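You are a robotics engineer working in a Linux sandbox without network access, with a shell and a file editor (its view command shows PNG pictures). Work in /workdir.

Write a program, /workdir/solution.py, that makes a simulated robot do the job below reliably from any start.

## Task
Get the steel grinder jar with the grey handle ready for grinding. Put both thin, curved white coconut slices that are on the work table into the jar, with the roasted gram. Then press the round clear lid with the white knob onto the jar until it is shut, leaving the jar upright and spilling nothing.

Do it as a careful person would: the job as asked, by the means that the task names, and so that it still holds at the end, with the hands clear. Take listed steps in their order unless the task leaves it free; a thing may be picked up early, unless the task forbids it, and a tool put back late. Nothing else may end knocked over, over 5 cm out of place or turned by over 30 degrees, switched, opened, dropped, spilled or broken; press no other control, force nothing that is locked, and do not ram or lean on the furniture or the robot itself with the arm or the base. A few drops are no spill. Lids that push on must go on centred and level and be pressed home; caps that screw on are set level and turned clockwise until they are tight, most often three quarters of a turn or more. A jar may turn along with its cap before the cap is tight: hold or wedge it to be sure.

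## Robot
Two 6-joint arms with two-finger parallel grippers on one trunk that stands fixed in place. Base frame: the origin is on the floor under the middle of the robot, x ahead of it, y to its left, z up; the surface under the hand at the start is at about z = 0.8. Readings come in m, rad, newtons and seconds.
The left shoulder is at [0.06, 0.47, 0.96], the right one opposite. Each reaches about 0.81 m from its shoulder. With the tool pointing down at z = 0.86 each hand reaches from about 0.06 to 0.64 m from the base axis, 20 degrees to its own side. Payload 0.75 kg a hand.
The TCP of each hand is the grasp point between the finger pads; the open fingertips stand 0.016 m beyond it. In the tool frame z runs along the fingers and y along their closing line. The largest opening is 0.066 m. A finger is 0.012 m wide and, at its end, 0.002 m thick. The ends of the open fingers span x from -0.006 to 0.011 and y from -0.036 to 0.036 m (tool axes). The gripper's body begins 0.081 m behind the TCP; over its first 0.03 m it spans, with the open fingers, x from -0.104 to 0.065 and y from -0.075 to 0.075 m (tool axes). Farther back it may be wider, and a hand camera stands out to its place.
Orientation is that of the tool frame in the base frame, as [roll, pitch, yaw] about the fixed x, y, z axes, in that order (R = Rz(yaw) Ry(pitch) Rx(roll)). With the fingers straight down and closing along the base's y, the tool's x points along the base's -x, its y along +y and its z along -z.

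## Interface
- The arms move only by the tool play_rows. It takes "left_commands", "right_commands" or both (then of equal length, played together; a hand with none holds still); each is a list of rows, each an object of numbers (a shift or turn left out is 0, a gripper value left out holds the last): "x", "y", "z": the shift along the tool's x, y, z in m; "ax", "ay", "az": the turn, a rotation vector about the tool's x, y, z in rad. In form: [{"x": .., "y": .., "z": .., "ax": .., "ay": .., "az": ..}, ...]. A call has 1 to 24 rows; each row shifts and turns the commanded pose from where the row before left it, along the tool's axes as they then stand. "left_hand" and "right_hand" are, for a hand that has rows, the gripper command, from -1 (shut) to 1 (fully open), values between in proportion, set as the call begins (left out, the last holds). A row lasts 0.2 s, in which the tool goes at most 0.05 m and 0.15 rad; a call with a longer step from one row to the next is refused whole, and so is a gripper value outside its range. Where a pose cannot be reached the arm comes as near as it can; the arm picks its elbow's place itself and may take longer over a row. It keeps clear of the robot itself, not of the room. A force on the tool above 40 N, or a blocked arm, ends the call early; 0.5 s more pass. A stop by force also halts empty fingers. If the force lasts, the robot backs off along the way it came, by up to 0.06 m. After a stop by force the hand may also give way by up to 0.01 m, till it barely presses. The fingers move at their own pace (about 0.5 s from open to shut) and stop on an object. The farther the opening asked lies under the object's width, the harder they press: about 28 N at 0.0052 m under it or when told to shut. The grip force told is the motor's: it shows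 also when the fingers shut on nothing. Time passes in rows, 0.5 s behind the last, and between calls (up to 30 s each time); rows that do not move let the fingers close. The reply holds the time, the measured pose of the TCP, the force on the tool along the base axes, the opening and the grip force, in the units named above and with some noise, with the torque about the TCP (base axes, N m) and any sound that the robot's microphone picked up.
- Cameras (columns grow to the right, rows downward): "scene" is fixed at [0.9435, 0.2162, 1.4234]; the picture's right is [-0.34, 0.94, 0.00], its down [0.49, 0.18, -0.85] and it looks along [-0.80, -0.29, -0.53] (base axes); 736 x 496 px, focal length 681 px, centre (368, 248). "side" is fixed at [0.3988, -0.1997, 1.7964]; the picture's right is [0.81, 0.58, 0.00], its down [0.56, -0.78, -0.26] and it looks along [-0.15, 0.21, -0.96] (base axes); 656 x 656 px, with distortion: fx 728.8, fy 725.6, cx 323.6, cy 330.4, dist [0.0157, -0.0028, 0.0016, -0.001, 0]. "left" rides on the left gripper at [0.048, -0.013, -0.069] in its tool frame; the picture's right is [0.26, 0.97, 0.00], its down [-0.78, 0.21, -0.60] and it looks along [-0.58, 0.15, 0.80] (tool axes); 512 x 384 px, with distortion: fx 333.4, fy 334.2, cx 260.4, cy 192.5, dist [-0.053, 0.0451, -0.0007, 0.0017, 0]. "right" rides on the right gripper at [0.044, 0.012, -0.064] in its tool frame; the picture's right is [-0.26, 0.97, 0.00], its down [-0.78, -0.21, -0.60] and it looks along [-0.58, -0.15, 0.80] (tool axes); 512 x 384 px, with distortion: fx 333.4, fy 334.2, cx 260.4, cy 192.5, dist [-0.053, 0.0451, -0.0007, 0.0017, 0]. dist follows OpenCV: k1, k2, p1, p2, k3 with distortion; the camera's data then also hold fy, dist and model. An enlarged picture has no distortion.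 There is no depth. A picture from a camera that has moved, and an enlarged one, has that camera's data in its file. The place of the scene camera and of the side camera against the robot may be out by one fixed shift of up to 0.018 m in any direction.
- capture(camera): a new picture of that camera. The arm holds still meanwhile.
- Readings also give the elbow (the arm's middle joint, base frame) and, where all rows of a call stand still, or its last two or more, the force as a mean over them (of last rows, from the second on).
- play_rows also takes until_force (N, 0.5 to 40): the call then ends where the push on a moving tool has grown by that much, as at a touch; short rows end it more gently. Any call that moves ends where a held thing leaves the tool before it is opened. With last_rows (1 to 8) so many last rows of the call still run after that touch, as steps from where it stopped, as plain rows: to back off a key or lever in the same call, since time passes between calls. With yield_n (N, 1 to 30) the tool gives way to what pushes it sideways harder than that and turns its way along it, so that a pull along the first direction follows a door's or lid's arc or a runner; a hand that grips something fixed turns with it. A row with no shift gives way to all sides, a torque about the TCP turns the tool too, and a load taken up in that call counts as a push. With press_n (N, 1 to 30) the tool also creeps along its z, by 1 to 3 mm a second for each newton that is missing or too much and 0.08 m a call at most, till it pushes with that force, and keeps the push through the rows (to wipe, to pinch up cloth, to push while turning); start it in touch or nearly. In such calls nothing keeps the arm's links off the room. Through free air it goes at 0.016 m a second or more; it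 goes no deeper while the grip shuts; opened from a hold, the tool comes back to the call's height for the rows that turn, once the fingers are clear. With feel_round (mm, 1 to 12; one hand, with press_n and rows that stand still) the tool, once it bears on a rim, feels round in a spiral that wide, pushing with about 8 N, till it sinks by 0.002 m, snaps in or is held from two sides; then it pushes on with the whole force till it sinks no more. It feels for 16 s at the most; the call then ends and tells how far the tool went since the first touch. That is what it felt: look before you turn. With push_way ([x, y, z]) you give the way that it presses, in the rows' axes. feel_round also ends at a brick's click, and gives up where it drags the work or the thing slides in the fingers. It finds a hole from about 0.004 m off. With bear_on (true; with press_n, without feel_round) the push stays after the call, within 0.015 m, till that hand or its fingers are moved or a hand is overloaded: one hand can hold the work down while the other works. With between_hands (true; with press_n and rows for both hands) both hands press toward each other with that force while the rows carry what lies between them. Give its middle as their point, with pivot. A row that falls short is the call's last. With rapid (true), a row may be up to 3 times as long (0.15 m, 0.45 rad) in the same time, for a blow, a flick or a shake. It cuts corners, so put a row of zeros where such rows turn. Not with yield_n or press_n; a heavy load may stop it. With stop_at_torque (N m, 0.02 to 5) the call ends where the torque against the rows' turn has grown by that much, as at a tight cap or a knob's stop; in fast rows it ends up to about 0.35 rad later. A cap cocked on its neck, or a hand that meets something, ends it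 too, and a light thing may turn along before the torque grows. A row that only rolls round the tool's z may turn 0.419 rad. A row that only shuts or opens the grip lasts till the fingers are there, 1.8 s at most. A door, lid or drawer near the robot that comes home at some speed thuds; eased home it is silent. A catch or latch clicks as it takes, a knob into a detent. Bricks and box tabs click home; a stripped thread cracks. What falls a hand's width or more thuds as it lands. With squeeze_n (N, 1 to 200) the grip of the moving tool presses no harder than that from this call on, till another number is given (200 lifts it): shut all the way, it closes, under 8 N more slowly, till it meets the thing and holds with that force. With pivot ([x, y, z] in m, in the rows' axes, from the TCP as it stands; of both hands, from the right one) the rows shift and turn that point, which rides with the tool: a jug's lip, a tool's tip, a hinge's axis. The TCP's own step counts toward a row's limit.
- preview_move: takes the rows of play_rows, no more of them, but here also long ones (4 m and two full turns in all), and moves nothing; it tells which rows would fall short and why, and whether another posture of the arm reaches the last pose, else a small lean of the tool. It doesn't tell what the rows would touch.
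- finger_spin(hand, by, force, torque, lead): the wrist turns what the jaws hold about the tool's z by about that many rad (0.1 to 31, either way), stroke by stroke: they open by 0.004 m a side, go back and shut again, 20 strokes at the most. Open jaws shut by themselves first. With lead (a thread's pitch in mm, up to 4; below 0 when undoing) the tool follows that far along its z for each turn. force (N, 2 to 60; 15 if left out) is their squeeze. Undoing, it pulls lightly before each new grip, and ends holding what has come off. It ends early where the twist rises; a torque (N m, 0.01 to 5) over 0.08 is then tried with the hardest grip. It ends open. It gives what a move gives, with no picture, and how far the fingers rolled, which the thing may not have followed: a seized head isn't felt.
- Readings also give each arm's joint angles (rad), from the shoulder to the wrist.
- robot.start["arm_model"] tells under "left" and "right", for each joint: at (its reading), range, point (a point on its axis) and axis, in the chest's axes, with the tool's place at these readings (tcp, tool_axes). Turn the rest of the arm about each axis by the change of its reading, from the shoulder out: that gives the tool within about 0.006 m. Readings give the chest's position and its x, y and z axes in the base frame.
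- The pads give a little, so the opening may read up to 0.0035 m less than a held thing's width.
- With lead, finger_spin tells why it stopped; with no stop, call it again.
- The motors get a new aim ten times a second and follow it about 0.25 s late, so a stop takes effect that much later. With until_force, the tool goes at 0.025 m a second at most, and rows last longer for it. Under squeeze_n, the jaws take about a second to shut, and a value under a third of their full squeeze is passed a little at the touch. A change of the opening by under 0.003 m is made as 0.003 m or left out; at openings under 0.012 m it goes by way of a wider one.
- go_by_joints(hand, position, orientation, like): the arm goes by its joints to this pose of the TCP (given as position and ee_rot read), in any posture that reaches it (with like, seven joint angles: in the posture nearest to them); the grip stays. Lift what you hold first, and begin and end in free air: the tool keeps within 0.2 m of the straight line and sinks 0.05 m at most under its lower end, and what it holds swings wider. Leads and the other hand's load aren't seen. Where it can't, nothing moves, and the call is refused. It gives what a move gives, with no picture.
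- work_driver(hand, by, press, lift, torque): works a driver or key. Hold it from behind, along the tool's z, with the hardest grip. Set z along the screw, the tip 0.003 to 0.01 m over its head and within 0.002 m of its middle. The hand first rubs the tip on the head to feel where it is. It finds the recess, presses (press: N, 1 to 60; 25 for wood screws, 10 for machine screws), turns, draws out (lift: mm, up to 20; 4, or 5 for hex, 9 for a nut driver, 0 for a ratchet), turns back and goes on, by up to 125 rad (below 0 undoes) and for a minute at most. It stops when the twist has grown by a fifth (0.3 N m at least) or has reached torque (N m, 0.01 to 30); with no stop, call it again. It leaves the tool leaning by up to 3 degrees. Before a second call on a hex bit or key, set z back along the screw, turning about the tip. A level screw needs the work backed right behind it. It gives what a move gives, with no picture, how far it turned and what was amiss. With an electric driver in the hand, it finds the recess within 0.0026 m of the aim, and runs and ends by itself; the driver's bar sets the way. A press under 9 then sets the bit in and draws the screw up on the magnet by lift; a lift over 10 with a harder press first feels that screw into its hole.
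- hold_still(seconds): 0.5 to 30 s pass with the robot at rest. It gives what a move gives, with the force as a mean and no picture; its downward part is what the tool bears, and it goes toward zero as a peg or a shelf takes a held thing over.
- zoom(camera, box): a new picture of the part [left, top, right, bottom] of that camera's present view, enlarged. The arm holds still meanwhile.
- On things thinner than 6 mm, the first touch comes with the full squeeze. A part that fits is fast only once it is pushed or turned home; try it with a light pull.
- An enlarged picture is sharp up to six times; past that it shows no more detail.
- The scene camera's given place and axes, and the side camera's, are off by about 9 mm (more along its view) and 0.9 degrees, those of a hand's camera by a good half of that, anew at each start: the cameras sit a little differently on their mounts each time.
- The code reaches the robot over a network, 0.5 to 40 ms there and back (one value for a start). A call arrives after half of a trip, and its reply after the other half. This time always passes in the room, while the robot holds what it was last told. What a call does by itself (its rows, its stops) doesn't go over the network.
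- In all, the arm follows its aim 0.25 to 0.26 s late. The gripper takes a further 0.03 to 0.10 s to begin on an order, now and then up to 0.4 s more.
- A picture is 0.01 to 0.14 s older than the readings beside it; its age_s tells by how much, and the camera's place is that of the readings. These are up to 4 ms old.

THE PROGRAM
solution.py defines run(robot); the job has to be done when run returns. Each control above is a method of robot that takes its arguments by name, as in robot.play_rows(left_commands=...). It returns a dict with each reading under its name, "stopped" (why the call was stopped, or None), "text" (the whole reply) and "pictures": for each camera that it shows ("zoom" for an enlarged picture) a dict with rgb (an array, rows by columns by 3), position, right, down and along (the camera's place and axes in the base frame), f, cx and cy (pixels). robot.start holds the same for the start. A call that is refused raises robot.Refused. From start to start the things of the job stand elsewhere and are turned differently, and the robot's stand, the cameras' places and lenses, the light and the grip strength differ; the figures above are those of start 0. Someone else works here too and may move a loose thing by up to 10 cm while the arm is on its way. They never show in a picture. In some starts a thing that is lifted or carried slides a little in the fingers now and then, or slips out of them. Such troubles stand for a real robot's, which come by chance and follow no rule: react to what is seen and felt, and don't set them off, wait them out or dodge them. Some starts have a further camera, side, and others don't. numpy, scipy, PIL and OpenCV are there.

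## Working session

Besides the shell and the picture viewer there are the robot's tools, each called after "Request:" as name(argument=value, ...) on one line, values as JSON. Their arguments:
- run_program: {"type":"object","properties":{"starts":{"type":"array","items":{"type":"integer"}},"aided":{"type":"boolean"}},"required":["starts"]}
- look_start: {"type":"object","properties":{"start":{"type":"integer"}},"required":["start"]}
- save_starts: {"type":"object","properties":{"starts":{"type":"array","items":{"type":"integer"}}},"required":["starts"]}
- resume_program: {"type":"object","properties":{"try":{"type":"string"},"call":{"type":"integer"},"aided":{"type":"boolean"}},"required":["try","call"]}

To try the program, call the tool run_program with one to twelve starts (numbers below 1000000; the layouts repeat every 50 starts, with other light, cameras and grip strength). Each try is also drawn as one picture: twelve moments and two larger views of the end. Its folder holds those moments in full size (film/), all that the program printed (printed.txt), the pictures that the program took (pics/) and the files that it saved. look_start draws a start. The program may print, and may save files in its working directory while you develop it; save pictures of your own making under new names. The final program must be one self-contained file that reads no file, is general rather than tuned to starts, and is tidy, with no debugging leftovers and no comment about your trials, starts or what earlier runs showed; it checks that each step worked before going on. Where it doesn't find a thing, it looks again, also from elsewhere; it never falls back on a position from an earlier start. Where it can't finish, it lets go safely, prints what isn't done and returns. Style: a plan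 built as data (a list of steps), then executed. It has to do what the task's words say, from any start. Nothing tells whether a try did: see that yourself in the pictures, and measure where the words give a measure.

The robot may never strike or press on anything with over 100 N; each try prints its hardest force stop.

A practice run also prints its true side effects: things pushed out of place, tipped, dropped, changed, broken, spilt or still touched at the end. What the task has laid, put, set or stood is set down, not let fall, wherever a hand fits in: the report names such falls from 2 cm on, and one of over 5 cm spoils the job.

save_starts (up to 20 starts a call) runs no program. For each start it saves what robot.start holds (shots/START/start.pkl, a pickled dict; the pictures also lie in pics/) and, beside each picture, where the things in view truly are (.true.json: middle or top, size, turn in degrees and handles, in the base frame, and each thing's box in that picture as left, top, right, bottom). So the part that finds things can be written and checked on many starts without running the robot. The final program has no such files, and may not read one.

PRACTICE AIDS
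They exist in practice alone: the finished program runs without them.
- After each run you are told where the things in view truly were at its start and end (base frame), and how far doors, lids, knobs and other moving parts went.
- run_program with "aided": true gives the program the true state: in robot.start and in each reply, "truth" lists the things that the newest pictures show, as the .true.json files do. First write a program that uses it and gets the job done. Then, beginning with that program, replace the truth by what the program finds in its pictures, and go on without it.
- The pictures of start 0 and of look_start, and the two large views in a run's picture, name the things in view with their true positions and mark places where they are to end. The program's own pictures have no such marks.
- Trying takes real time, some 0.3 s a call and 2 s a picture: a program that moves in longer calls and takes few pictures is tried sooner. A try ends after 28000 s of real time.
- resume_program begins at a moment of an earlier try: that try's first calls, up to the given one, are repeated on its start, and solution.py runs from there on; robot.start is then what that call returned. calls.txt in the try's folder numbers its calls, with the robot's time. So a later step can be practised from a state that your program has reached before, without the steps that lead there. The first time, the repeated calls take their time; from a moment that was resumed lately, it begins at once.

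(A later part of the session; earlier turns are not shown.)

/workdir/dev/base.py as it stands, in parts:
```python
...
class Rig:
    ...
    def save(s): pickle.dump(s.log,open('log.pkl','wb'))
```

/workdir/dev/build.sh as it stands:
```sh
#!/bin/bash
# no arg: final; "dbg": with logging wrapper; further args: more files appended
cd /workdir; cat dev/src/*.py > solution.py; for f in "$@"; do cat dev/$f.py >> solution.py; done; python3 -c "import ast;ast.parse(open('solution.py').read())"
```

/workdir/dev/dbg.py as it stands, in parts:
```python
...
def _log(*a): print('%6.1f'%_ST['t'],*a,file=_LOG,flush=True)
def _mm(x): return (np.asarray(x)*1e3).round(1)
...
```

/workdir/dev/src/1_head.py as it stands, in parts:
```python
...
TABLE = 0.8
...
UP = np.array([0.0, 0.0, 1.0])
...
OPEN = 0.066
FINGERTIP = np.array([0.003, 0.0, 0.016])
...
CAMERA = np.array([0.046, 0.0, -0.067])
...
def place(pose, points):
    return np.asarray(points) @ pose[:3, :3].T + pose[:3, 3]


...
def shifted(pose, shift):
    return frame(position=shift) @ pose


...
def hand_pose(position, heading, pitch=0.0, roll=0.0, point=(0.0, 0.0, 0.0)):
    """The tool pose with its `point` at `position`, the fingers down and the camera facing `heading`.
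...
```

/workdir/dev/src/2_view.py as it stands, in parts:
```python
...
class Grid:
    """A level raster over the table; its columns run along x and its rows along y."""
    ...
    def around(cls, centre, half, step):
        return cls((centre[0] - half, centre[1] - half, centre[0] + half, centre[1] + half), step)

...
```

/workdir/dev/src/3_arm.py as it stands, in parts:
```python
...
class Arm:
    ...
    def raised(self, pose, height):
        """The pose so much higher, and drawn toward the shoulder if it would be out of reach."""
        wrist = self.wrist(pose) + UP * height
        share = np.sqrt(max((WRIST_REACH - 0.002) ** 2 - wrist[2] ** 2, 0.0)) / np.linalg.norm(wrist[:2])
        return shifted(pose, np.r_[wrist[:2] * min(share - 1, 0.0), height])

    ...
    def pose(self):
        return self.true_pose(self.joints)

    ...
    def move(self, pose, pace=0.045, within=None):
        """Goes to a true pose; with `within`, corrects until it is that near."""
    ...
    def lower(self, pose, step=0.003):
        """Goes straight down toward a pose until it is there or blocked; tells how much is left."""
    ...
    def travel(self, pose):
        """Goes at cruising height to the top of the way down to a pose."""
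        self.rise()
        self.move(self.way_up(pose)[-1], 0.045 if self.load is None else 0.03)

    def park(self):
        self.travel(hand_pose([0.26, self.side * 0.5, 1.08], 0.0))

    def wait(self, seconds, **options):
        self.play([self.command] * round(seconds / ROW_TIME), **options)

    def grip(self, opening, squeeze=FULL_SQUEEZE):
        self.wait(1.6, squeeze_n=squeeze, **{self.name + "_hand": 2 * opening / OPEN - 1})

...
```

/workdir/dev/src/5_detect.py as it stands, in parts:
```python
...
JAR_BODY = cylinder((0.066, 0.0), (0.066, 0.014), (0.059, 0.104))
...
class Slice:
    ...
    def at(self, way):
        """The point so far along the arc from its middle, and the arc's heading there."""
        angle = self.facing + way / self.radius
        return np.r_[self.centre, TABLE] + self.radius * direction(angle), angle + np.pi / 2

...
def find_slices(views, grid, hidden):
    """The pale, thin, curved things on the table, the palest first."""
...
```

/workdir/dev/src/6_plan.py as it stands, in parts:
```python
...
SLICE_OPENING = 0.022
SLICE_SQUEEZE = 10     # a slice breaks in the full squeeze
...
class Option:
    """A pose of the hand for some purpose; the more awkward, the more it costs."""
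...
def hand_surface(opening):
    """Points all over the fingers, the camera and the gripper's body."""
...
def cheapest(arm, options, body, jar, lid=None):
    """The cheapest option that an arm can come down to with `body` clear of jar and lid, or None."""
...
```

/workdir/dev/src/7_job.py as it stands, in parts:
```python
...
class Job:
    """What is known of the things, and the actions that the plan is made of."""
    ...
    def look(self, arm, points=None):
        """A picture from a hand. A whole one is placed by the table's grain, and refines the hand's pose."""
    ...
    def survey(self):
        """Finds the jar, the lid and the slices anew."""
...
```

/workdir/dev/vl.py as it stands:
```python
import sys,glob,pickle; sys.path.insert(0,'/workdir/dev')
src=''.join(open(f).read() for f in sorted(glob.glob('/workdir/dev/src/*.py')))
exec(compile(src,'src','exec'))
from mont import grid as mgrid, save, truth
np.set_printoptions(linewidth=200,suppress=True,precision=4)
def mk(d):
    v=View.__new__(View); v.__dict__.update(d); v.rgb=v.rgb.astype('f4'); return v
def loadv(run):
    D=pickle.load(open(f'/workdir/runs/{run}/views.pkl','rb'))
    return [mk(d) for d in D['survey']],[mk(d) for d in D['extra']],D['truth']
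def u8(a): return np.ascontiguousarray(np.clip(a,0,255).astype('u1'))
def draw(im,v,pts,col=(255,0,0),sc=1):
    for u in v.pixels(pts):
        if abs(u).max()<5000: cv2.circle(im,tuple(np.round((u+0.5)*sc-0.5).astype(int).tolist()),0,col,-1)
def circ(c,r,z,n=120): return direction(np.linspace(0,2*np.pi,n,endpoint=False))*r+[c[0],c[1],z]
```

View /workdir/runs/019_start0/film.png

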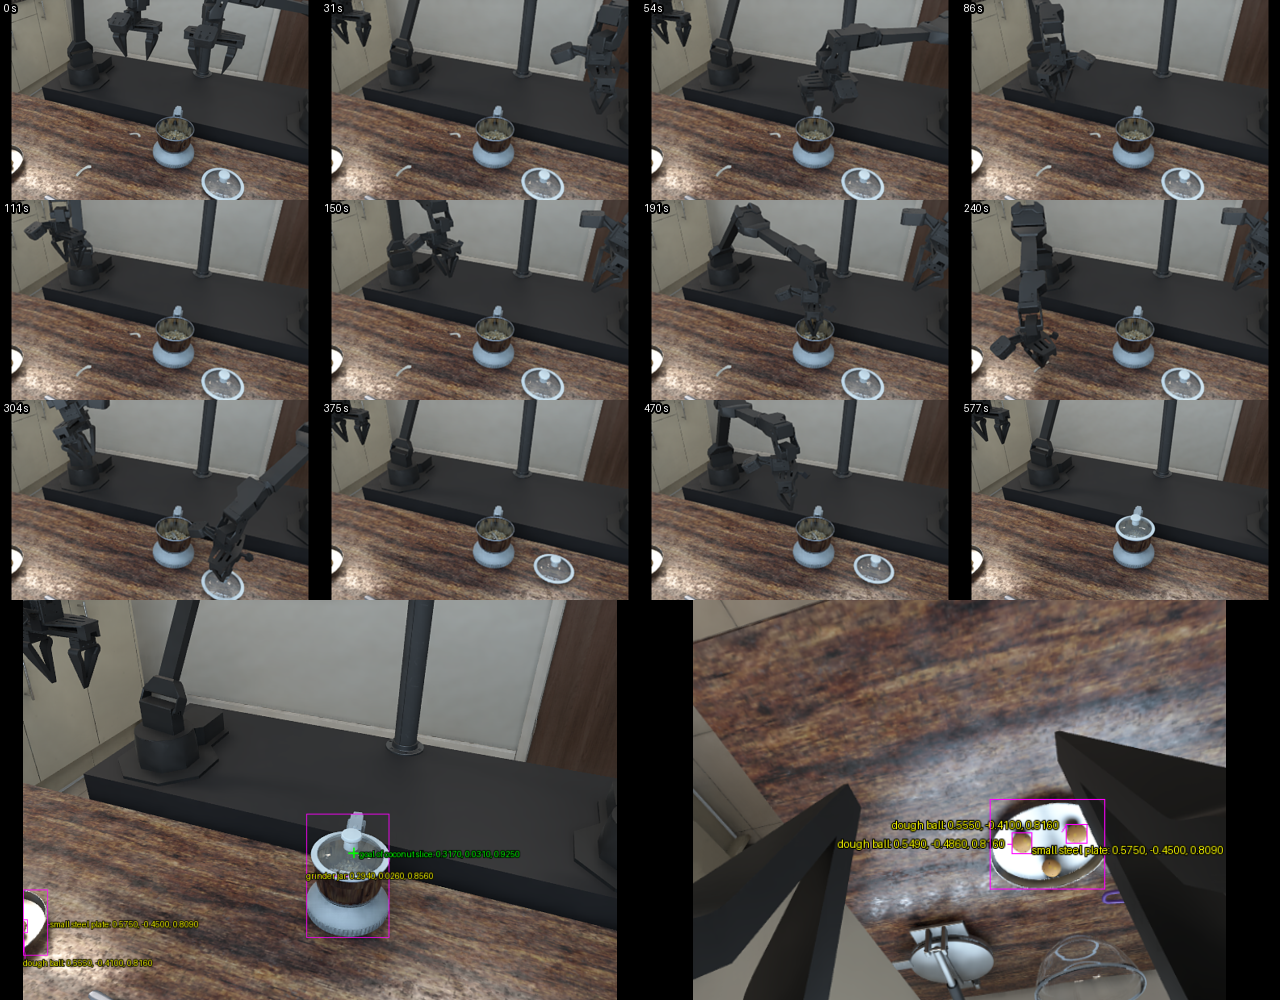

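```bash
cd /workdir; grep -n -v '^ *[0-9.]*      [lr] ' runs/019_start0/log.txt | cut -c1-220 | grep -v 'look\|  fit' | head -90
```

```text
2:   0.0       truth coconut slice0.052 [ 0.488 -0.195  0.803] 34 -31.0
3:   0.0       truth coconut slice0.043 [ 0.281 -0.123  0.803] 8 107.0
4:   0.0       truth jar spindle [0.317 0.03  0.831] None None
5:   0.0       truth grinder jar lid [0.39  0.2   0.823] 0 -90.0
36: 114.5 calib 6.2s 47 [0.75 1.03]
47: 136.0 jar True [317.7  28.3]
49: 136.0 in jar: seen 0 true 0 
50: 136.0 count 0 0.0
51: 136.0 pick 0.4s right [ 274.8 -123.1  816. ] pitch 0 roll 0 twist -2.6 cost 0.6
61: 155.2 jar True [317.9  28. ]
65: 158.9 shows True
74: 167.2 lowered [ 0.3 -0.6  1.2 -2.4  1.7 -1.8]
76: 170.9       truth coconut slice0.043 [ 0.283 -0.125  0.803] 6 99.0
78: 172.6       truth coconut slice0.043 [ 0.282 -0.126  0.81 ] 6 99.0
80: 173.8       truth coconut slice0.043 [ 0.284 -0.124  0.817] 6 99.0
82: 178.3       truth coconut slice0.043 [ 0.285 -0.124  0.819] 6 98.0
84: 180.2       truth coconut slice0.043 [ 0.284 -0.125  0.869] 6 98.0
86: 182.6       truth coconut slice0.043 [ 0.285 -0.124  0.977] 6 98.0
88: 185.5       truth coconut slice0.043 [0.337 0.019 0.984] 16 113.0
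90: 187.1       truth coconut slice0.043 [0.34  0.028 0.946] 17 113.0
91: 187.1       truth coconut slice0.043 [0.34  0.028 0.945] 17 113.0
95: 187.1 jar True [317.7  28.1]
96: 187.1 bring 0.5s (array([11.6,  0. , 84.8]), 'pitch', 0, 'roll', 10, 'twist -2.4')
98: 188.9       truth coconut slice0.043 [0.338 0.031 0.924] 16 113.0
100: 190.6       truth coconut slice0.043 [0.338 0.031 0.89 ] 16 113.0
102: 191.5       truth coconut slice0.043 [0.34  0.029 0.883] 16 113.0
104: 192.5       truth coconut slice0.043 [0.34  0.03  0.879] 16 113.0
106: 193.4       truth coconut slice0.043 [0.338 0.03  0.875] 16 113.0
107: 193.4 lowered [-0.3 -0.3  0.   0.7  0.1 -3.7]
109: 193.4       truth coconut slice0.043 [0.338 0.03  0.874] 16 113.0
112: 193.4 jar True [317.7  28. ]
114: 196.4       truth coconut slice0.043 [0.345 0.034 0.857] 10 114.0
116: 198.5       truth coconut slice0.043 [0.345 0.034 0.857] 9 114.0
123: 204.9 jar True [317.9  28. ]
125: 204.9 in jar: seen 1 true 1 
126: 204.9 count 1 262.5
127: 204.9 pick 0.8s right [ 484.7 -198.6  816. ] pitch 0 roll 0 twist -1.0 cost 0.3
135: 216.0 jar True [317.7  27.9]
139: 220.0 shows True
147: 227.0 lowered [ 0.1  0.6  1.4  0.9 -0.3  4.2]
149: 232.7       truth coconut slice0.052 [ 0.487 -0.198  0.804] 13 -31.0
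151: 234.6       truth coconut slice0.052 [ 0.484 -0.2    0.809] 14 -32.0
153: 236.0       truth coconut slice0.052 [ 0.49  -0.196  0.819] 12 -31.0
155: 240.5       truth coconut slice0.052 [ 0.49  -0.196  0.821] 12 -31.0
157: 242.4       truth coconut slice0.052 [ 0.488 -0.198  0.87 ] 12 -31.0
159: 244.8       truth coconut slice0.052 [ 0.491 -0.198  0.979] 12 -31.0
161: 250.3       truth coconut slice0.052 [ 0.401 -0.098  0.984] 8 85.0
163: 255.7       truth coconut slice0.052 [0.307 0.016 0.988] 18 -145.0
165: 256.8       truth coconut slice0.052 [0.306 0.017 0.988] 19 -145.0
167: 258.5       truth coconut slice0.052 [0.314 0.034 0.947] 19 -144.0
171: 258.5 jar True [317.7  28.2]
172: 258.5 bring 0.6s (array([-10.1,   5.8,  84.8]), 'pitch', 0, 'roll', -10, 'twist 2.9')
174: 260.6       truth coconut slice0.052 [0.307 0.033 0.921] 18 -144.0
176: 262.3       truth coconut slice0.052 [0.309 0.034 0.89 ] 18 -144.0
178: 263.6       truth coconut slice0.052 [0.308 0.033 0.881] 18 -144.0
180: 265.1       truth coconut slice0.052 [0.308 0.033 0.875] 18 -144.0
181: 265.1       truth coconut slice0.043 [0.345 0.034 0.857] 8 114.0
182: 265.1 lowered [-0.5 -1.2  0.4 -2.4  1.9 -0.5]
186: 265.1 jar True [317.7  27.8]
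188: 268.5       truth coconut slice0.052 [0.31  0.031 0.859] 17 -150.0
190: 270.6       truth coconut slice0.052 [0.31  0.031 0.86 ] 14 -150.0
197: 277.5 jar True [317.9  28. ]
199: 277.5 in jar: seen 2 true 2 
200: 277.5 count 2 667.5
201: 277.5 pick 0.0s left [389.2 194.1 845. ] pitch 0 roll 0 twist -1.1 cost 0.0
211: 291.3 jar True [317.3  29. ]
221: 300.4       truth coconut slice0.043 [0.345 0.034 0.857] 7 114.0
222: 300.4 lowered [-0.4  0.  -1.3  2.3  5.2 -5.6]
225: 304.1       truth grinder jar lid [0.39  0.2   0.824] 0 -90.0
227: 305.4       truth grinder jar lid [0.388 0.202 0.834] 1 -90.0
229: 306.5       truth grinder jar lid [0.39  0.2   0.839] 0 -90.0
231: 311.1       truth grinder jar lid [0.392 0.198 0.841] 1 -90.0
233: 312.8       truth grinder jar lid [0.391 0.2   0.882] 0 -90.0
235: 314.7       truth grinder jar lid [0.392 0.2   0.97 ] 0 -90.0
237: 318.3       truth coconut slice0.052 [0.31  0.031 0.86 ] 13 -149.0
238: 318.3       truth grinder jar lid [0.321 0.033 0.974] 1 -105.0
240: 319.5       truth coconut slice0.052 [0.31  0.031 0.86 ] 14 -149.0
241: 319.5       truth grinder jar lid [0.318 0.031 0.966] 1 -105.0
245: 319.5 jar True [317.2  28.8]
246: 319.5 bring 0.4s (array([ -1. ,  -1.7, 144.5]), 'pitch', 0, 'roll', 0, 'twist -1.0')
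252: 319.5 held lid [  1.9  -0.  140.6] [0.31 0.1 ] in hand [ 1.8  0.7 43.9] [0.04 0.51]
254: 321.6       truth grinder jar lid [0.315 0.03  0.944] 1 -105.0
260: 321.6 held lid [ -1.3  -1.4 118.6] [0.08 0.27] in hand [ 1.9  0.6 43.8] [0.11 0.25]
262: 323.6       truth coconut slice0.052 [0.31  0.031 0.86 ] 13 -149.0
263: 323.6       truth grinder jar lid [0.316 0.031 0.935] 1 -105.0
265: 323.6       truth grinder jar lid [0.316 0.031 0.934] 1 -105.0
270: 323.6 held lid [  0.3  -0.4 109.2] [-0.29 -0.4 ] in hand [ 1.7  0.7 43.7] [-0.36  0.42]
272: 325.3       truth grinder jar lid [0.315 0.031 0.93 ] 1 -105.0
275: 327.7       truth grinder jar lid [0.315 0.031 0.928] 3 -106.0
277: 328.7       truth grinder jar lid [0.316 0.031 0.928] 3 -105.0
```

```bash
cd /workdir; sed -n 264,330p runs/019_start0/log.txt | cut -c1-170 | grep -v 'coconut'; echo ....; tail -n 75 runs/019_start0/log.txt | cut -c1-170 | grep -v '  fit\|look'
```

```text
 323.6 look 47 left  matched 97 touch [ 1.1  3.  -0.5 -0.9  0.5 -1.4]
 323.6       truth grinder jar lid [0.316 0.031 0.934] 1 -105.0
 323.6 look 48 right zoom 3.2 matched 97 touch [ 0.8 -1.2 -0.9  1.7 -0.7  0.6]
 323.6   fit 2 lid 5 (array([316.9,  29.2, 910.2]), array([-0.46, -0.44]))
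 323.6   fit 1 lid 5 (array([316.8,  29.1, 910.3]), array([-0.29, -0.4 ]))
 323.6   fit 1 lid 3 (array([317.6,  28.4, 909.2]), array([-0.29, -0.4 ]))
 323.6 held lid [  0.3  -0.4 109.2] [-0.29 -0.4 ] in hand [ 1.7  0.7 43.7] [-0.36  0.42]
 325.3      l [315.   28.  948.9] F [  9.7 -18.5   2.8] w 0.0278  
 325.3       truth grinder jar lid [0.315 0.031 0.93 ] 1 -105.0
 326.2      l [315.1  28.2 948.1] F [ 10.8 -20.8   5.8] w 0.0278  
 327.7      l [316.1  29.  946.6] F [-0.1  0.2  7.1] w 0.0278  
 327.7       truth grinder jar lid [0.315 0.031 0.928] 3 -106.0
 328.7      l [316.2  29.  946.5] F [-3.8  8.2  5.6] w 0.0278  
 328.7       truth grinder jar lid [0.316 0.031 0.928] 3 -105.0
 329.6      l [316.2  28.2 946.2] F [-0.1  2.8  8.7] w 0.0278  
 329.6       truth grinder jar lid [0.316 0.03  0.928] 3 -106.0
 330.5      l [316.7  28.8 945.1] F [-5.2 12.8  3.8] w 0.0278  
 330.5       truth grinder jar lid [0.316 0.03  0.927] 5 -105.0
 331.5      l [316.6  28.6 945. ] F [-6.8 16.1  6.3] w 0.0278  
 332.4      l [316.6  28.3 944.9] F [-1.4  9.  10.8] w 0.0278  
 333.3      l [316.7  26.9 944.2] F [ 5.8 -3.5 16.3] w 0.0278  
 333.3       truth grinder jar lid [0.316 0.029 0.926] 4 -106.0
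 334.3      l [316.7  26.5 943.9] F [ 3.3 -1.9 15.9] w 0.0278  
 335.2      l [316.6  26.7 943.8] F [ 8.4 -7.3 14.9] w 0.0274  
 335.2       truth grinder jar lid [0.315 0.029 0.926] 4 -106.0
 336.1      l [315.7  27.4 943.7] F [ 10.1 -11.6  18.2] w 0.0274  
 336.1       truth grinder jar lid [0.315 0.03  0.926] 4 -106.0
 336.1 lowered [ 0.  -0.8  2.5 -4.9 -1.1 -2.1]
 337.1      l [315.5  27.5 943.5] F [ 12.4 -16.6  24.4] w 0.0274  
 337.1       truth grinder jar lid [0.314 0.03  0.926] 4 -106.0
 338.9      l [316.   26.7 943. ] F [-0.6 -0.2  0.5] w 0.0274 stopped in row 5 (left hand): the force on the tool passed its limit at 40 N (the readings are from after th
 338.9 !! press the left arm was stopped in row 5 (left hand): the force on the tool passed its limit at 40 N (the readings are from after the stop); the commanded pose i
 340.4      l [315.3  28.  952.9] F [-0.5  2.3 -9.2] w 0.0274  ['stops so far: 1, the hardest at 40 N']
 340.4       truth grinder jar lid [0.314 0.031 0.936] 4 -106.0
 341.7      l [316.4  26.3 987.5] F [-0.7  0.9 -9. ] w 0.0274  ['stops so far: 1, the hardest at 40 N']
 341.7       truth grinder jar lid [0.315 0.03  0.97 ] 4 -106.0
 347.1      r [ 262.  -501.8 1081.1] F [11.8 -0.5  5.9] w 0.0659  ['stops so far: 1, the hardest at 40 N']
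 347.1       truth grinder jar lid [0.315 0.029 0.973] 4 -106.0
 350.4      l [319.4 217.7 996.4] F [ 10.9 -12.4   3.2] w 0.0274  ['stops so far: 1, the hardest at 40 N']
 350.4       truth grinder jar lid [0.317 0.221 0.98 ] 4 -91.0
 353.7      l [319.7 218.5 864.8] F [ 0.1 -0.7  5.1] w 0.0274  ['stops so far: 1, the hardest at 40 N']
 353.7       truth grinder jar lid [0.317 0.222 0.848] 5 -91.0
 353.7 look 49 left  matched 0 touch [ 1.3  2.9 -0.7 -0.9  0.5 -1.4]
 355.0      l [320.2 218.9 854.8] F [ 1.3 -0.5  5.8] w 0.0274  ['stops so far: 1, the hardest at 40 N']
 355.0       truth grinder jar lid [0.317 0.222 0.838] 4 -91.0
 355.9      l [319.2 218.9 851.3] F [0.1 1.6 5.5] w 0.0274  ['stops so far: 1, the hardest at 40 N']
 355.9       truth grinder jar lid [0.316 0.223 0.835] 5 -91.0
 356.9      l [319.  219.  847.4] F [ 1.8 -2.7  4.9] w 0.0274  ['stops so far: 1, the hardest at 40 N']
 356.9       truth grinder jar lid [0.316 0.223 0.831] 4 -91.0
 357.8      l [318.5 219.6 844.5] F [-10.2   8.3   1.8] w 0.0274  ['stops so far: 1, the hardest at 40 N']
 357.8       truth grinder jar lid [0.316 0.223 0.828] 5 -91.0
 358.7      l [319.7 218.6 843.8] F [-9.7  9.9  5. ] w 0.0274  ['stops so far: 1, the hardest at 40 N']
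 358.7       truth grinder jar lid [0.316 0.222 0.827] 4 -91.0
 359.6      l [320.6 217.8 843.5] F [-4.5  3.8  8.7] w 0.0274  ['stops so far: 1, the hardest at 40 N']
 359.6       truth grinder jar lid [0.318 0.221 0.827] 4 -91.0
 360.6      l [320.6 218.2 843.5] F [-4.8  4.6  7.5] w 0.0274  ['stops so far: 1, the hardest at 40 N']
 360.6       truth grinder jar lid [0.318 0.222 0.827] 4 -92.0
 361.5      l [320.5 218.1 843.5] F [-1.6  0.   9.7] w 0.0274  ['stops so far: 1, the hardest at 40 N']
 361.5 lowered [ 0.9 -0.7  1.1 -3.7 -4.8 -7.5]
 363.1      l [320.3 218.  843.4] F [ 2.1 -2.4 -1.6] w 0.0274  ['stops so far: 1, the hardest at 40 N']
 365.4      l [320.2 218.  843.5] F [ 1.5 -1.4 -3.6] w 0.0392  ['stops so far: 1, the hardest at 40 N']
 365.4       truth grinder jar lid [0.318 0.221 0.823] 0 -92.0
 367.5      l [318.3 220.3 890. ] F [-0.7 -1.2 -9.4] w 0.0392  ['stops so far: 1, the hardest at 40 N']
 369.6      l [320.6 218.5 991.5] F [ 0.7 -0.9 -9.2] w 0.0392  ['stops so far: 1, the hardest at 40 N']
....
 534.1 jar True [317.6  29.2]
 534.1 bring 0.4s (array([  0.5,  -1.9, 144.5]), 'pitch', 0, 'roll', 0, 'twist -0.3')
 534.1 held lid [ -0.2  -0.6 138.1] [0.48 0.74] in hand [ 1.4  0.  43.9] [0.31 0.65]
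 536.9      l [317.8  27.9 970.3] F [0.  1.1 4.8] w 0.0278  ['stops so far: 1, the hardest at 40 N']
 536.9       truth grinder jar lid [0.317 0.031 0.952] 1 -107.0
 538.1      l [318.6  27.8 962.3] F [-4.1  6.2  1.6] w 0.0278  ['stops so far: 1, the hardest at 40 N']
 538.1       truth grinder jar lid [0.317 0.032 0.944] 0 -107.0
 538.1       truth grinder jar lid [0.317 0.031 0.942] 0 -107.0
 538.1 held lid [  1.2  -0.2 118.7] [ 0.05 -0.5 ] in hand [ 1.2  0.  43.7] [-0.12  0.75]
 539.7      l [317.2  26.9 948.5] F [ 14.8 -23.8   1.8] w 0.0278  ['stops so far: 1, the hardest at 40 N']
 539.7       truth grinder jar lid [0.316 0.031 0.93 ] 0 -107.0
 540.8      l [316.5  28.9 951.5] F [-1.6 -0.9 -8.4] w 0.0278  ['stops so far: 1, the hardest at 40 N']
 540.8       truth grinder jar lid [0.315 0.033 0.933] 0 -107.0
 541.8      l [318.   27.8 954.1] F [ 0.9 -0.2 -7.2] w 0.0278  ['stops so far: 1, the hardest at 40 N']
 541.8       truth grinder jar lid [0.316 0.031 0.935] 0 -107.0
 541.8       truth grinder jar lid [0.317 0.031 0.935] 0 -107.0
 541.8       truth grinder jar lid [0.317 0.031 0.936] 0 -107.0
 541.8 held lid [  0.2  -0.5 110.5] [-0.19 -0.09] in hand [ 1.2 -0.1 43.8] [-0.04  0.56]
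 543.8      l [317.6  27.1 950.4] F [ 3.7 -7.6  5.2] w 0.0278  ['stops so far: 1, the hardest at 40 N']
 543.8       truth grinder jar lid [0.317 0.03  0.931] 1 -107.0
 544.8      l [317.2  28.4 951.5] F [-11.1  18.6  -4.7] w 0.0278  ['stops so far: 1, the hardest at 40 N']
 544.8       truth grinder jar lid [0.316 0.032 0.932] 0 -107.0
 545.7      l [318.   27.5 950. ] F [-3.7  4.7  1.5] w 0.0278  ['stops so far: 1, the hardest at 40 N']
 545.7       truth grinder jar lid [0.317 0.031 0.931] 0 -107.0
 546.6      l [318.6  26.9 949.6] F [ 1.6 -1.7  5.3] w 0.0278  ['stops so far: 1, the hardest at 40 N']
 546.6       truth grinder jar lid [0.317 0.03  0.93 ] 1 -107.0
 547.6      l [317.2  27.1 946.3] F [-2.5  3.9  3.1] w 0.0278  ['stops so far: 1, the hardest at 40 N']
 547.6       truth grinder jar lid [0.316 0.031 0.927] 1 -107.0
 548.5      l [318.   27.8 944.1] F [ 2.2 -5.5  5.6] w 0.0274  ['stops so far: 1, the hardest at 40 N']
 548.5       truth coconut slice0.043 [0.345 0.034 0.857] 4 116.0
 548.5       truth grinder jar lid [0.317 0.031 0.925] 0 -107.0
 548.5       truth jar spindle [0.317 0.031 0.831] None None
 549.5      l [318.   27.7 943.3] F [ 1.3 -3.2  6.7] w 0.0274  ['stops so far: 1, the hardest at 40 N']
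 549.5       truth grinder jar lid [0.317 0.031 0.924] 0 -106.0
 550.4      l [318.1  27.  941.6] F [  6.2 -10.8  11.8] w 0.0274  ['heard: snap', 'stops so far: 1, the hardest at 40 N']
 550.4       truth grinder jar lid [0.317 0.031 0.922] 0 -106.0
 550.4 lowered [ 0.3 -0.8  0.3 -0.6 -3.1  2.9]
 550.4 pressed True [  6.2 -10.8  11.8]
 551.9      l [318.   27.1 941.6] F [-0.8  2.  -5.6] w 0.0274  ['stops so far: 1, the hardest at 40 N']
 551.9       truth coconut slice0.052 [0.304 0.027 0.86 ] 123 -132.0
 554.2      l [318.1  26.6 941.8] F [ 5.4 -9.  -0.3] w 0.0396  ['stops so far: 1, the hardest at 40 N']
 555.8      l [317.7  27.1 958. ] F [ 4.5 -5.6 -5.7] w 0.0396  ['stops so far: 1, the hardest at 40 N']
 555.8       truth coconut slice0.052 [0.304 0.026 0.86 ] 124 -132.0
 557.1      l [317.5  27.4 988.8] F [ 0.3  1.  -9.1] w 0.0396  ['stops so far: 1, the hardest at 40 N']
 557.1       truth coconut slice0.052 [0.301 0.038 0.864] 61 -65.0
 559.5      l [317.7  27.2 990.3] F [ 2.2 -4.3 -6. ] w 0.0655  ['stops so far: 1, the hardest at 40 N']
 559.5       truth coconut slice0.052 [0.305 0.038 0.862] 43 -60.0
 564.6      l [ 305.5   22.2 1010.6] F [  7.4 -21.3   2.4] w 0.0655  ['stops so far: 1, the hardest at 40 N']
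 564.6       truth coconut slice0.052 [0.282 0.035 0.86 ] 66 -108.0
 564.6       truth coconut slice0.052 [0.281 0.035 0.86 ] 59 -108.0
 570.4      l [ 261.6  413.9 1066.7] F [10.7 -6.   5.2] w 0.0655  ['stops so far: 1, the hardest at 40 N']
 570.4       truth coconut slice0.052 [0.281 0.036 0.849] 34 -109.0
 573.2      l [ 251.1  500.5 1081. ] F [ -7.1  -3.3 -10.1] w 0.0655  ['stops so far: 1, the hardest at 40 N']
 577.3      r [ 259.5 -500.7 1085.5] F [0.8 2.3 0.9] w 0.0659  ['stops so far: 1, the hardest at 40 N']
```

```bash
cd /workdir && grep -n '!!\|survey\|pick\|in jar\|pressed\|held lid' runs/019_start2/log.txt | cut -c1-200; n=$(grep -n '!!' runs/019_start2/log.txt | head -1 | cut -d: -f1); awk '$1>225 && $1<262' runs/019_start2/log.txt | cut -c1-130
```

```text
48: 136.8 in jar: seen 0 true 0 
50: 136.8 pick 0.6s right [ 428.5 -156.1  816. ] pitch 0 roll 0 twist -1.6 cost 0.4
124: 205.2 in jar: seen 1 true 1 
126: 205.2 pick 1.9s right [ 310.8 -117.5  817.8] pitch 20 roll 0 twist -0.2 cost 2.1
205: 371.7 in jar: seen 1 true 1 
207: 371.7 survey 9.0s jar [367.5   3.2] -2 lid [392.2 148.6 800. ] [([313.4, -115.4], [18.4, 47.2, 7.3], 0.73)]
208: 371.7 pick 1.9s right [ 311.7 -117.5  817.8] pitch 20 roll 0 twist -0.1 cost 1.9
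293: 545.2 in jar: seen 1 true 1 
295: 545.2 survey 8.8s jar [367.3   3.1] -2 lid [392.2 148.6 800. ] [([314.2, -115.4], [18.8, 46.8, 7.3], 0.74), ([525.2, -455.4], [47.6, 38.9, 6.0], 0.5)]
296: 545.2 pick 1.6s right [ 312.8 -117.6  817.8] pitch 20 roll 0 twist 0.1 cost 1.9
374: 709.5 in jar: seen 1 true 1 
376: 709.5 survey 8.8s jar [367.3   3.3] -2 lid [392.2 148.7 800. ] [([314.4, -115.5], [18.9, 47.9, 7.3], 0.73), ([524.0, -454.7], [44.5, 48.1, 8.9], 0.42)]
377: 709.5 pick 1.6s right [ 313.5 -118.   817.8] pitch 20 roll 0 twist 0.3 cost 1.8
456: 780.2 in jar: seen 2 true 2 
458: 780.2 pick 0.1s left [390.2 148.7 844.7] pitch -10 roll 0 twist -2.3 cost 0.8
503: 825.1 held lid [  0.4   2.1 136.9] [ 0.29 -0.66] in hand [-5.2  0.1 44.3] [9.7  0.07]
513: 828.2 held lid [  0.    1.  119.4] [ 0.44 -0.39] in hand [-5.1  0.1 44.2] [9.94 0.16]
522: 829.7 held lid [ -0.5  -1.2 110. ] [-0.16  0.16] in hand [-5.   0.2 44.3] [9.96 0.3 ]
545: 841.0 pressed True [-2.1  1.6 17.8]
 225.8      r [ 310.6 -117.2  821.2] F [ -5.3 -10.1   4. ] w 0.0219  
 226.8      r [ 310.9 -117.8  817.3] F [-4.7 -6.8  5.7] w 0.0219  
 226.8       truth coconut slice0.052 [0.373 0.018 0.858] 49 -46.0
 226.8 lowered [ 0.1 -0.3  0.5 -3.3  2.1 -7.8]
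 229.9      r [ 311.2 -116.5  817.6] F [-2.2 -4.1  4.2] w 0.0066  
 229.9       truth coconut slice0.043 [ 0.305 -0.109  0.803] 12 -118.0
 231.8      r [ 310.2 -117.7  830.4] F [2.6 3.1 0.5] w 0.0 stopped in row 5 (right hand): the held thing left the tool; the comman
 231.8       truth coconut slice0.052 [0.373 0.018 0.858] 48 -46.0
 231.8       truth coconut slice0.043 [ 0.305 -0.11   0.803] 7 -110.0
 234.2      r [ 309.6 -117.3  830.4] F [0.6 0.9 0.5] w 0.018  
 236.5      r [ 308.7 -120.7  883.4] F [ -1.9  -0.8 -10.3] w 0.018  
 239.1      r [ 309.7 -118.1 1003.3] F [-0.3 -1.1 -9.9] w 0.018  
 243.8      l [ 262.7  500.  1083.2] F [9.7 1.1 4.6] w 0.066  
 245.9      l [ 262.3  500.1 1083. ] F [8.1 0.1 3.1] w 0.066  
 250.9      r [ 256.4 -499.4 1078.1] F [-2.1  2.  -9. ] w 0.018  
 253.4      r [ 256.5 -499.7 1078.9] F [-2.2  0.4 -4.5] w 0.0657  
 258.6      l [ 198.9  270.9 1097.4] F [-6.   8.3 -7.8] w 0.066  
 258.6 look 30 left  matched 899 touch [ 0.9 -1.6  0.1 -0.4  0.5 -0.3]
 261.5      l [ 221.2   81.6 1077.7] F [ -8.3  15.9 -10.6] w 0.066  
 261.5 look 31 left  matched 829 touch [ 0.7  1.2 -0.8  0.2 -0.7 -0.1]
```

```bash
cd /workdir && awk '($1>213 && $1<227)||($1>385 && $1<408)||($1>555 && $1<575)||($1>718 && $1<745)' runs/019_start2/log.txt | cut -c1-130 | grep -v 'slice0.052\|  fit\|look'; cat > /tmp/a.py <<'EOF'
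exec(open('/workdir/dev/vl.py').read())
import re
_,V,T=loadv('019_start2')
L=open('runs/019_start2/log.txt').read().split('\n')
idx=[int(re.search(r'look (\d+)',[x for x in L[:i] if 'look' in x][-1]).group(1)) for i,l in enumerate(L) if 'shows' in l]
print(idx)
save('dev/a.png',mgrid([u8(V[i].rgb) for i in idx],3))
EOF
python3 /tmp/a.py
```

```text
 215.3      r [ 314.  -113.6 1005.1] F [10.6 13.   4.1] w 0.0219  
 216.8      r [ 311.3 -118.9 1006.4] F [ 9.5 13.7  4.8] w 0.0219  
 218.2      r [ 309.6 -117.9  969.9] F [2.1 2.4 7.9] w 0.0219  
 218.2 jar True [368.    2.7]
 220.3      r [ 310.6 -116.1  910.8] F [1.1 2.9 6.6] w 0.0219  
 222.3      r [ 312.2 -116.5  846.3] F [1.9 3.5 7.1] w 0.0219  
 222.3 shows True
 223.9      r [ 310.6 -119.4  828.1] F [2.9 3.3 7.2] w 0.0219  
 224.9      r [ 309.6 -118.2  823.3] F [-7.1 -9.6  4. ] w 0.0219  
 225.8      r [ 310.6 -117.2  821.2] F [ -5.3 -10.1   4. ] w 0.0219  
 226.8      r [ 310.9 -117.8  817.3] F [-4.7 -6.8  5.7] w 0.0219  
 226.8 lowered [ 0.1 -0.3  0.5 -3.3  2.1 -7.8]
 386.4      r [ 311.1 -117.4 1001.3] F [-1.8 -3.9  4.4] w 0.0222  
 387.5      r [ 311.4 -115.8  974.1] F [-0.1  1.5  6.4] w 0.0222  
 387.5 jar True [368.2   2.6]
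 389.8      r [ 312.2 -119.   911.5] F [0.1 4.3 6.5] w 0.0222  
 391.8      r [ 309.9 -115.3  845.4] F [2.5 3.3 7.6] w 0.0222  
 391.8 shows True
 393.2      r [ 312.7 -118.4  827.4] F [1.7 3.9 6.2] w 0.0222  
 394.2      r [ 311.9 -117.6  824.5] F [2.5 3.2 6.8] w 0.0222  
 395.1      r [ 311.3 -117.9  820.5] F [-3.3 -2.6  2.4] w 0.0222  
 396.1      r [ 312.1 -117.2  819.4] F [1.8 2.  6.4] w 0.0222  
 397.0      r [ 312.  -117.5  817.4] F [-2.5 -4.5  6.8] w 0.0222  
 398.0      r [ 312.  -117.4  817.4] F [-3.3 -6.3  8.3] w 0.0222  
 398.9      r [ 311.9 -117.4  817.4] F [-1.2 -2.1 12.5] w 0.0222  
 399.9      r [ 312.1 -117.5  817.4] F [ -6.3 -10.9   9. ] w 0.0222  
 399.9 lowered [ 0.5 -0.   0.6  1.8  0.6 -3.8]
 403.2      r [ 313.5 -117.8  817.5] F [-3.6 -8.2  8.9] w 0.0066  
 403.2       truth coconut slice0.043 [ 0.307 -0.111  0.803] 11 -113.0
 405.1      r [ 310.5 -119.3  826.6] F [2.2 4.4 2.4] w 0.0 stopped in row 5 (right hand): the held thing left the tool; the comman
 405.1       truth coconut slice0.043 [ 0.305 -0.111  0.803] 7 -103.0
 407.5      r [ 309.8 -119.   826.6] F [0.1 1.7 0.3] w 0.018  
 556.0      r [ 307.8 -219.7 1116.3] F [-2.1 -1.7  0. ] w 0.0222  
 558.8      r [ 313.2 -119.  1004. ] F [1.9 1.1 8.5] w 0.0222  
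 559.9      r [ 311.7 -114.5  970.6] F [2.7 1.9 7.3] w 0.0222  
 559.9 jar True [368.4   2.9]
 562.2      r [ 312.4 -118.8  910.2] F [1.4 2.6 7.4] w 0.0222  
 564.1      r [ 313.1 -116.7  846.6] F [3.5 2.7 7. ] w 0.0222  
 564.1 shows True
 565.8      r [ 312.  -118.9  826.9] F [0.3 3.6 6.4] w 0.0222  
 566.7      r [ 311.6 -119.8  822.2] F [ -7.  -10.7   3.4] w 0.0222  
 567.7      r [ 314.2 -115.9  820.9] F [-3.5 -5.   6. ] w 0.0222  
 568.6      r [ 313.  -115.6  818.3] F [ 0.7 -1.7  3.5] w 0.0222  
 569.6      r [ 312.9 -117.4  817.1] F [0.6 2.9 4.8] w 0.0222  
 569.6 lowered [0.  0.2 0.3 3.5 2.3 1.8]
 571.3      r [ 315.4 -118.2  820.4] F [-4.1 -4.6  2. ] w 0.0072 stopped in row 1 (right hand): the force on the tool passed its l
 571.3       truth coconut slice0.043 [ 0.304 -0.112  0.803] 9 -92.0
 573.9      r [ 313.5 -120.3  874.2] F [-2.8 -0.8 -8.8] w 0.0075  ['stops so far: 1, the hardest at 40 N']
 573.9       truth coconut slice0.043 [ 0.304 -0.112  0.803] 7 -93.0
 720.5      r [ 312.3 -220.6 1114.5] F [-1.8 -1.  -0.7] w 0.0219  ['stops so far: 1, the hardest at 40 N']
 722.7      r [ 313.5 -119.4 1001.6] F [ 2.3 -0.2  5.9] w 0.0219  ['stops so far: 1, the hardest at 40 N']
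 723.8      r [ 312.1 -115.2  972.6] F [3.3 2.1 6.7] w 0.0219  ['stops so far: 1, the hardest at 40 N']
 723.8 jar True [368.3   2.3]
 726.4      r [ 313.4 -119.3  910.5] F [1.4 3.2 6.9] w 0.0219  ['stops so far: 1, the hardest at 40 N']
 728.6      r [ 315.2 -115.9  845.2] F [-1.7 -0.8  3.9] w 0.0219  ['stops so far: 1, the hardest at 40 N']
 728.6 shows True
 730.0      r [ 313.3 -118.7  829.3] F [2.6 2.1 4.8] w 0.0219  ['stops so far: 1, the hardest at 40 N']
 731.0      r [ 313.4 -118.   826. ] F [3.4 2.9 7. ] w 0.0219  ['stops so far: 1, the hardest at 40 N']
 731.9      r [ 313.6 -118.1  823.9] F [3.6 2.3 6.2] w 0.0219  ['stops so far: 1, the hardest at 40 N']
 732.9      r [ 312.  -118.2  821.2] F [1.8 3.5 6.5] w 0.0219  ['stops so far: 1, the hardest at 40 N']
 733.8      r [ 312.2 -118.4  817.7] F [-7.4 -7.7  4.7] w 0.0216  ['stops so far: 1, the hardest at 40 N']
 734.7      r [ 312.7 -118.4  817.6] F [ -8.9 -10.    7.2] w 0.0213  ['stops so far: 1, the hardest at 40 N']
 735.7      r [ 314.6 -117.5  817.3] F [-8.3 -9.1 10.1] w 0.0216  ['stops so far: 1, the hardest at 40 N']
 736.6      r [ 315.1 -117.5  817.4] F [-6.5 -9.4  7.2] w 0.0219  ['stops so far: 1, the hardest at 40 N']
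 736.6 lowered [ 1.6  0.5  0.6  2.6 -6.4 -0.8]
 739.8      r [ 313.3 -115.7  817.6] F [-5.4 -5.8  6.4] w 0.0069  ['stops so far: 1, the hardest at 40 N']
 739.8       truth coconut slice0.043 [ 0.304 -0.11   0.804] 15 -100.0
 741.5      r [ 313.2 -117.1  827.7] F [  1.5   2.  -10.1] w 0.006  ['stops so far: 1, the hardest at 40 N']
 741.5       truth coconut slice0.043 [ 0.305 -0.111  0.815] 37 -97.0
 742.5      r [ 313.2 -117.   830.6] F [ -0.7  -0.9 -10.4] w 0.006  ['stops so far: 1, the hardest at 40 N']
 742.5       truth coconut slice0.043 [ 0.305 -0.111  0.818] 38 -97.0
[19, 29, 49, 69, 89]
```

View /workdir/dev/a.png

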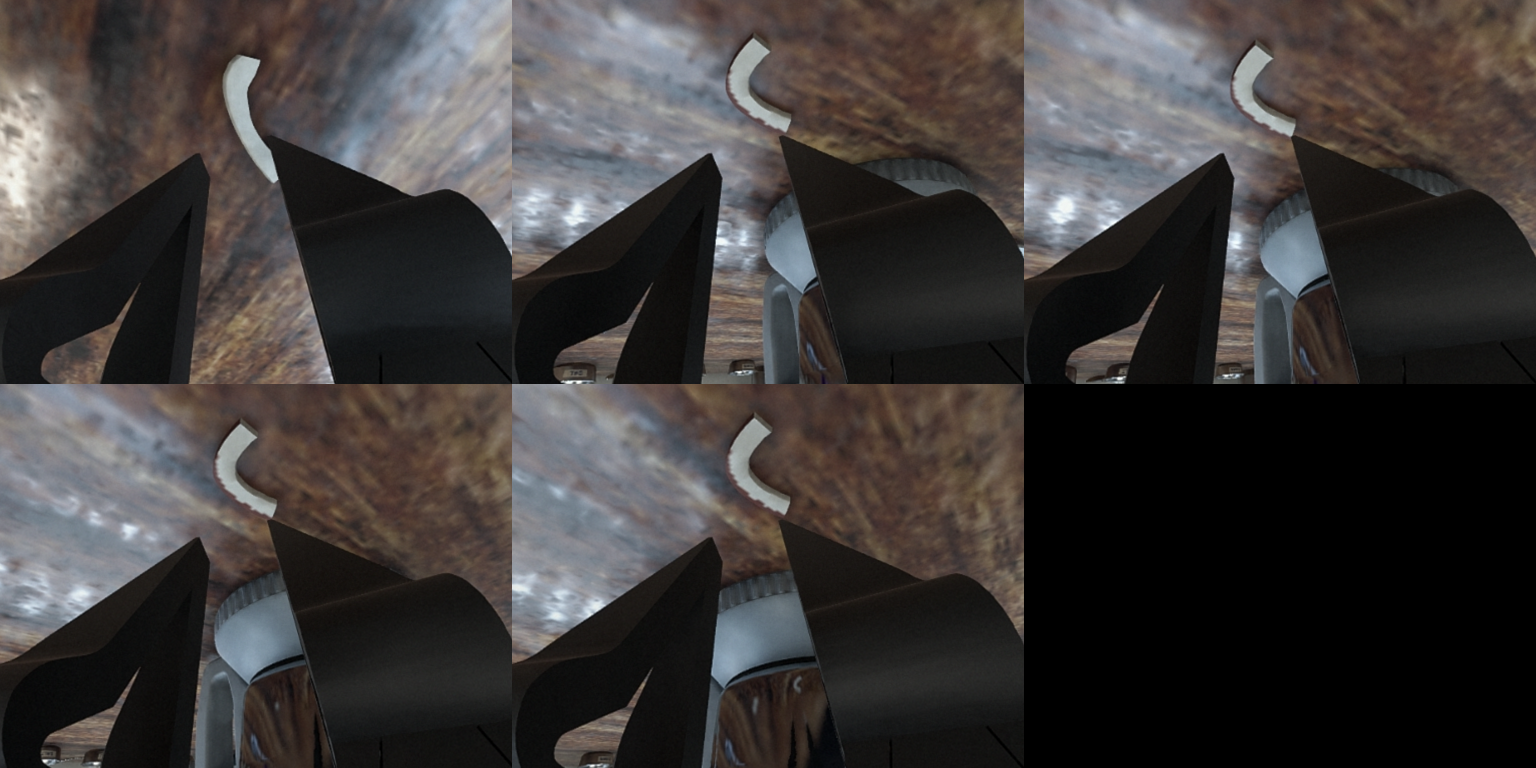

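```bash
cd /workdir
cat > dev/e9.py <<'EOF'

def _exp(robot):
    job=Job(robot); job.survey()
    L,R=job.arms
    # pictures of the left hand from the side
    L.grip(0.022)
    R.travel(hand_pose([0.36,-0.30,1.08],np.pi/2,0.3)); job.look(R)
    R.move(hand_pose([0.36,-0.17,1.10],np.pi/2,np.radians(-100+180)*0+np.radians(70),point=CAMERA)) if False else None
    for p in (40,70,95,115):
        try: R.move(hand_pose([0.36,-0.17,1.12],np.pi/2,np.radians(p),point=CAMERA))
        except Trouble as e: print(p,e); break
    for h in (0,45,90,135,-45,-90,-135):
        try: L.move(hand_pose([0.36,0.2,1.06],np.radians(h)))
        except Trouble as e: print(h,e); continue
        job.look(L); v=job.look(R); v.other=L.pose.copy()
    L.park(); R.move(hand_pose([0.36,-0.30,1.08],np.pi/2,0.3)); R.park()
    arm=R
    arc=min(job.slices,key=lambda a:a.radius)
    trials=[(0,0,0,0),(10,0,0,0),(-10,0,0,0),(0,5,0,0),(0,0,12,0),(0,0,0,20),(10,0,0,0),(0,-5,0,0),(0,0,-12,0),(-10,0,0,0),(0,0,0,-20),(0,10,0,0),(0,-10,0,0),(5,0,0,0),(0,0,16,0),(0,0,0,35),(0,0,0,0)]
    for k,(pitch,roll,way,skew) in enumerate(trials):
        try:
            p,r=np.radians([pitch,roll]); point,heading=arc.at(way*1e-3)
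            lift=0.005*abs(np.sin(p))+(SLICE_OPENING/2+0.002)*abs(np.sin(r))
            opts=[Option(0,hand_pose(point+UP*lift,heading+f+np.radians(skew),p,r,FINGERTIP),p) for f in (0,np.pi)]
            g=cheapest(arm,opts,hand_surface(SLICE_OPENING),job.jar,job.lid)
            arm.grip(SLICE_OPENING)
            if k==0: arm.travel(g.pose)
            arm.move(arm.raised(g.pose,0.06)); arm.move(arm.raised(g.pose,0.028),0.02); job.look(arm)
            arm.lower(shifted(g.pose,-UP*0.001)); arm.grip(0,SLICE_SQUEEZE); w=[arm.opening]
            arm.move(arm.raised(arm.pose,0.014),0.012,within=0.004); w.append(arm.opening)
            for _ in range(3): arm.wait(4); w.append(arm.opening)
            arm.move(arm.raised(arm.pose,0.02),0.02)
            spot=hand_pose([0.36,-0.24,TABLE+0.005],-0.3 if k%2 else 1.2,point=FINGERTIP)
            arm.move(arm.raised(spot,0.02),0.03); w.append(arm.opening); arm.lower(spot)
            print(k,trials[k],'ok',_mm(w))
        except Trouble as e: print(k,trials[k],'FAIL',str(e)[:90],_mm(w))
        arm.grip(0.02); arm.move(arm.raised(arm.pose,0.05),0.02); arm.grip(OPEN)
        here=arm.pose[:3,3]
        arm.move(hand_pose([here[0],here[1],0.94],0.3,-0.2))
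        f=find_slices([job.look(arm)],Grid.around(here[:2],0.07,0.001),[place(job.jar,JAR_BODY)])
        if not f: print('lost'); break
        arc=f[0]; _log('arc',arc)
    arm.park()
_run=_exp
EOF
dev/build.sh dbg e9
```

```text
(no output)
```

Request:
run_program(starts=[0], aided=true)

```text
start 0: the program ran to its end; ended at 1212 s after 608 calls; force stops 0; side effects: coconut broken; picture: runs/020_start0/film.png
truly, at the start (base frame, m): coconut slice middle [0.488, -0.195, 0.803], turned -31.0 degrees; grinder jar middle [0.295, 0.026, 0.856], turned 11.0 degrees; coconut slice middle [0.281, -0.123, 0.803], turned 107.0 degrees; lid latch middle [0.223, 0.012, 0.904], slid to 0.0 (shut 0.0, open 0.009); jar spindle middle [0.317, 0.03, 0.831], turned to -0.0 degrees (shut 0.0, open 360.0); grinder jar lid middle [0.39, 0.2, 0.823], turned -90.0 degrees
truly, at the end (base frame, m): coconut slice middle [0.488, -0.195, 0.803], turned -31.0 degrees; grinder jar middle [0.295, 0.026, 0.856], turned 11.0 degrees; coconut slice middle [0.345, -0.248, 0.801], turned 7.0 degrees; dough ball middle [0.549, -0.486, 0.816]; dough ball middle [0.555, -0.41, 0.816]; small steel plate middle [0.575, -0.45, 0.809], turned -90.0 degrees; grinder jar lid middle [0.39, 0.2, 0.823], turned -90.0 degrees; dough ball middle [0.614, -0.451, 0.817]
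truly, parts that move: lid latch slides from 0 (shut) to 9 (open) mm: 0 at the start, 0 to 0 on the way, 0 at the end; jar spindle turns from 0 (shut) to 360 (open) degrees: -0 at the start, -0 to -0 on the way, -0 at the end
135 the left arm cannot reach [0.36 0.2  1.06]
0 (0, 0, 0, 0) ok [8.9 8.5 8.5 8.5 8.5 8.5]
1 (10, 0, 0, 0) ok [17.4  0.   0.   0.   0.   0. ]
2 (-10, 0, 0, 0) ok [7.4 5.9 5.9 5.9 5.9 5.9]
3 (0, 5, 0, 0) ok [8.1 8.1 8.1 7.4 7.4 7.4]
4 (0, 0, 12, 0) ok [7.8 1.9 1.9 1.9 1.9 1.9]
5 (0, 0, 0, 20) ok [15.9  7.   7.   7.   7.   7. ]
6 (10, 0, 0, 0) ok [21.5  0.   0.   0.   0.   0. ]
7 (0, -5, 0, 0) ok [7.4 7.  7.  7.  7.  7. ]
8 (0, 0, -12, 0) ok [12.9  7.   7.   7.   7.   7. ]
9 (-10, 0, 0, 0) ok [20.   0.4  0.4  0.4  0.4  0.4]
10 (0, 0, 0, -20) ok [7.8 7.8 7.8 7.8 7.8 7.8]
11 (0, 10, 0, 0) ok [7. 7. 7. 7. 7. 7.]
12 (0, -10, 0, 0) ok [7.8 7.4 7.4 7.4 7.4 7.4]
13 (5, 0, 0, 0) ok [7. 7. 7. 7. 7. 7.]
14 (0, 0, 16, 0) ok [6.7 6.7 6.7 6.7 6.7 6.7]
15 (0, 0, 0, 35) ok [0. 0. 0. 0. 0. 0.]
16 (0, 0, 0, 0) ok [20.  0.  0.  0.  0.  0.]
```

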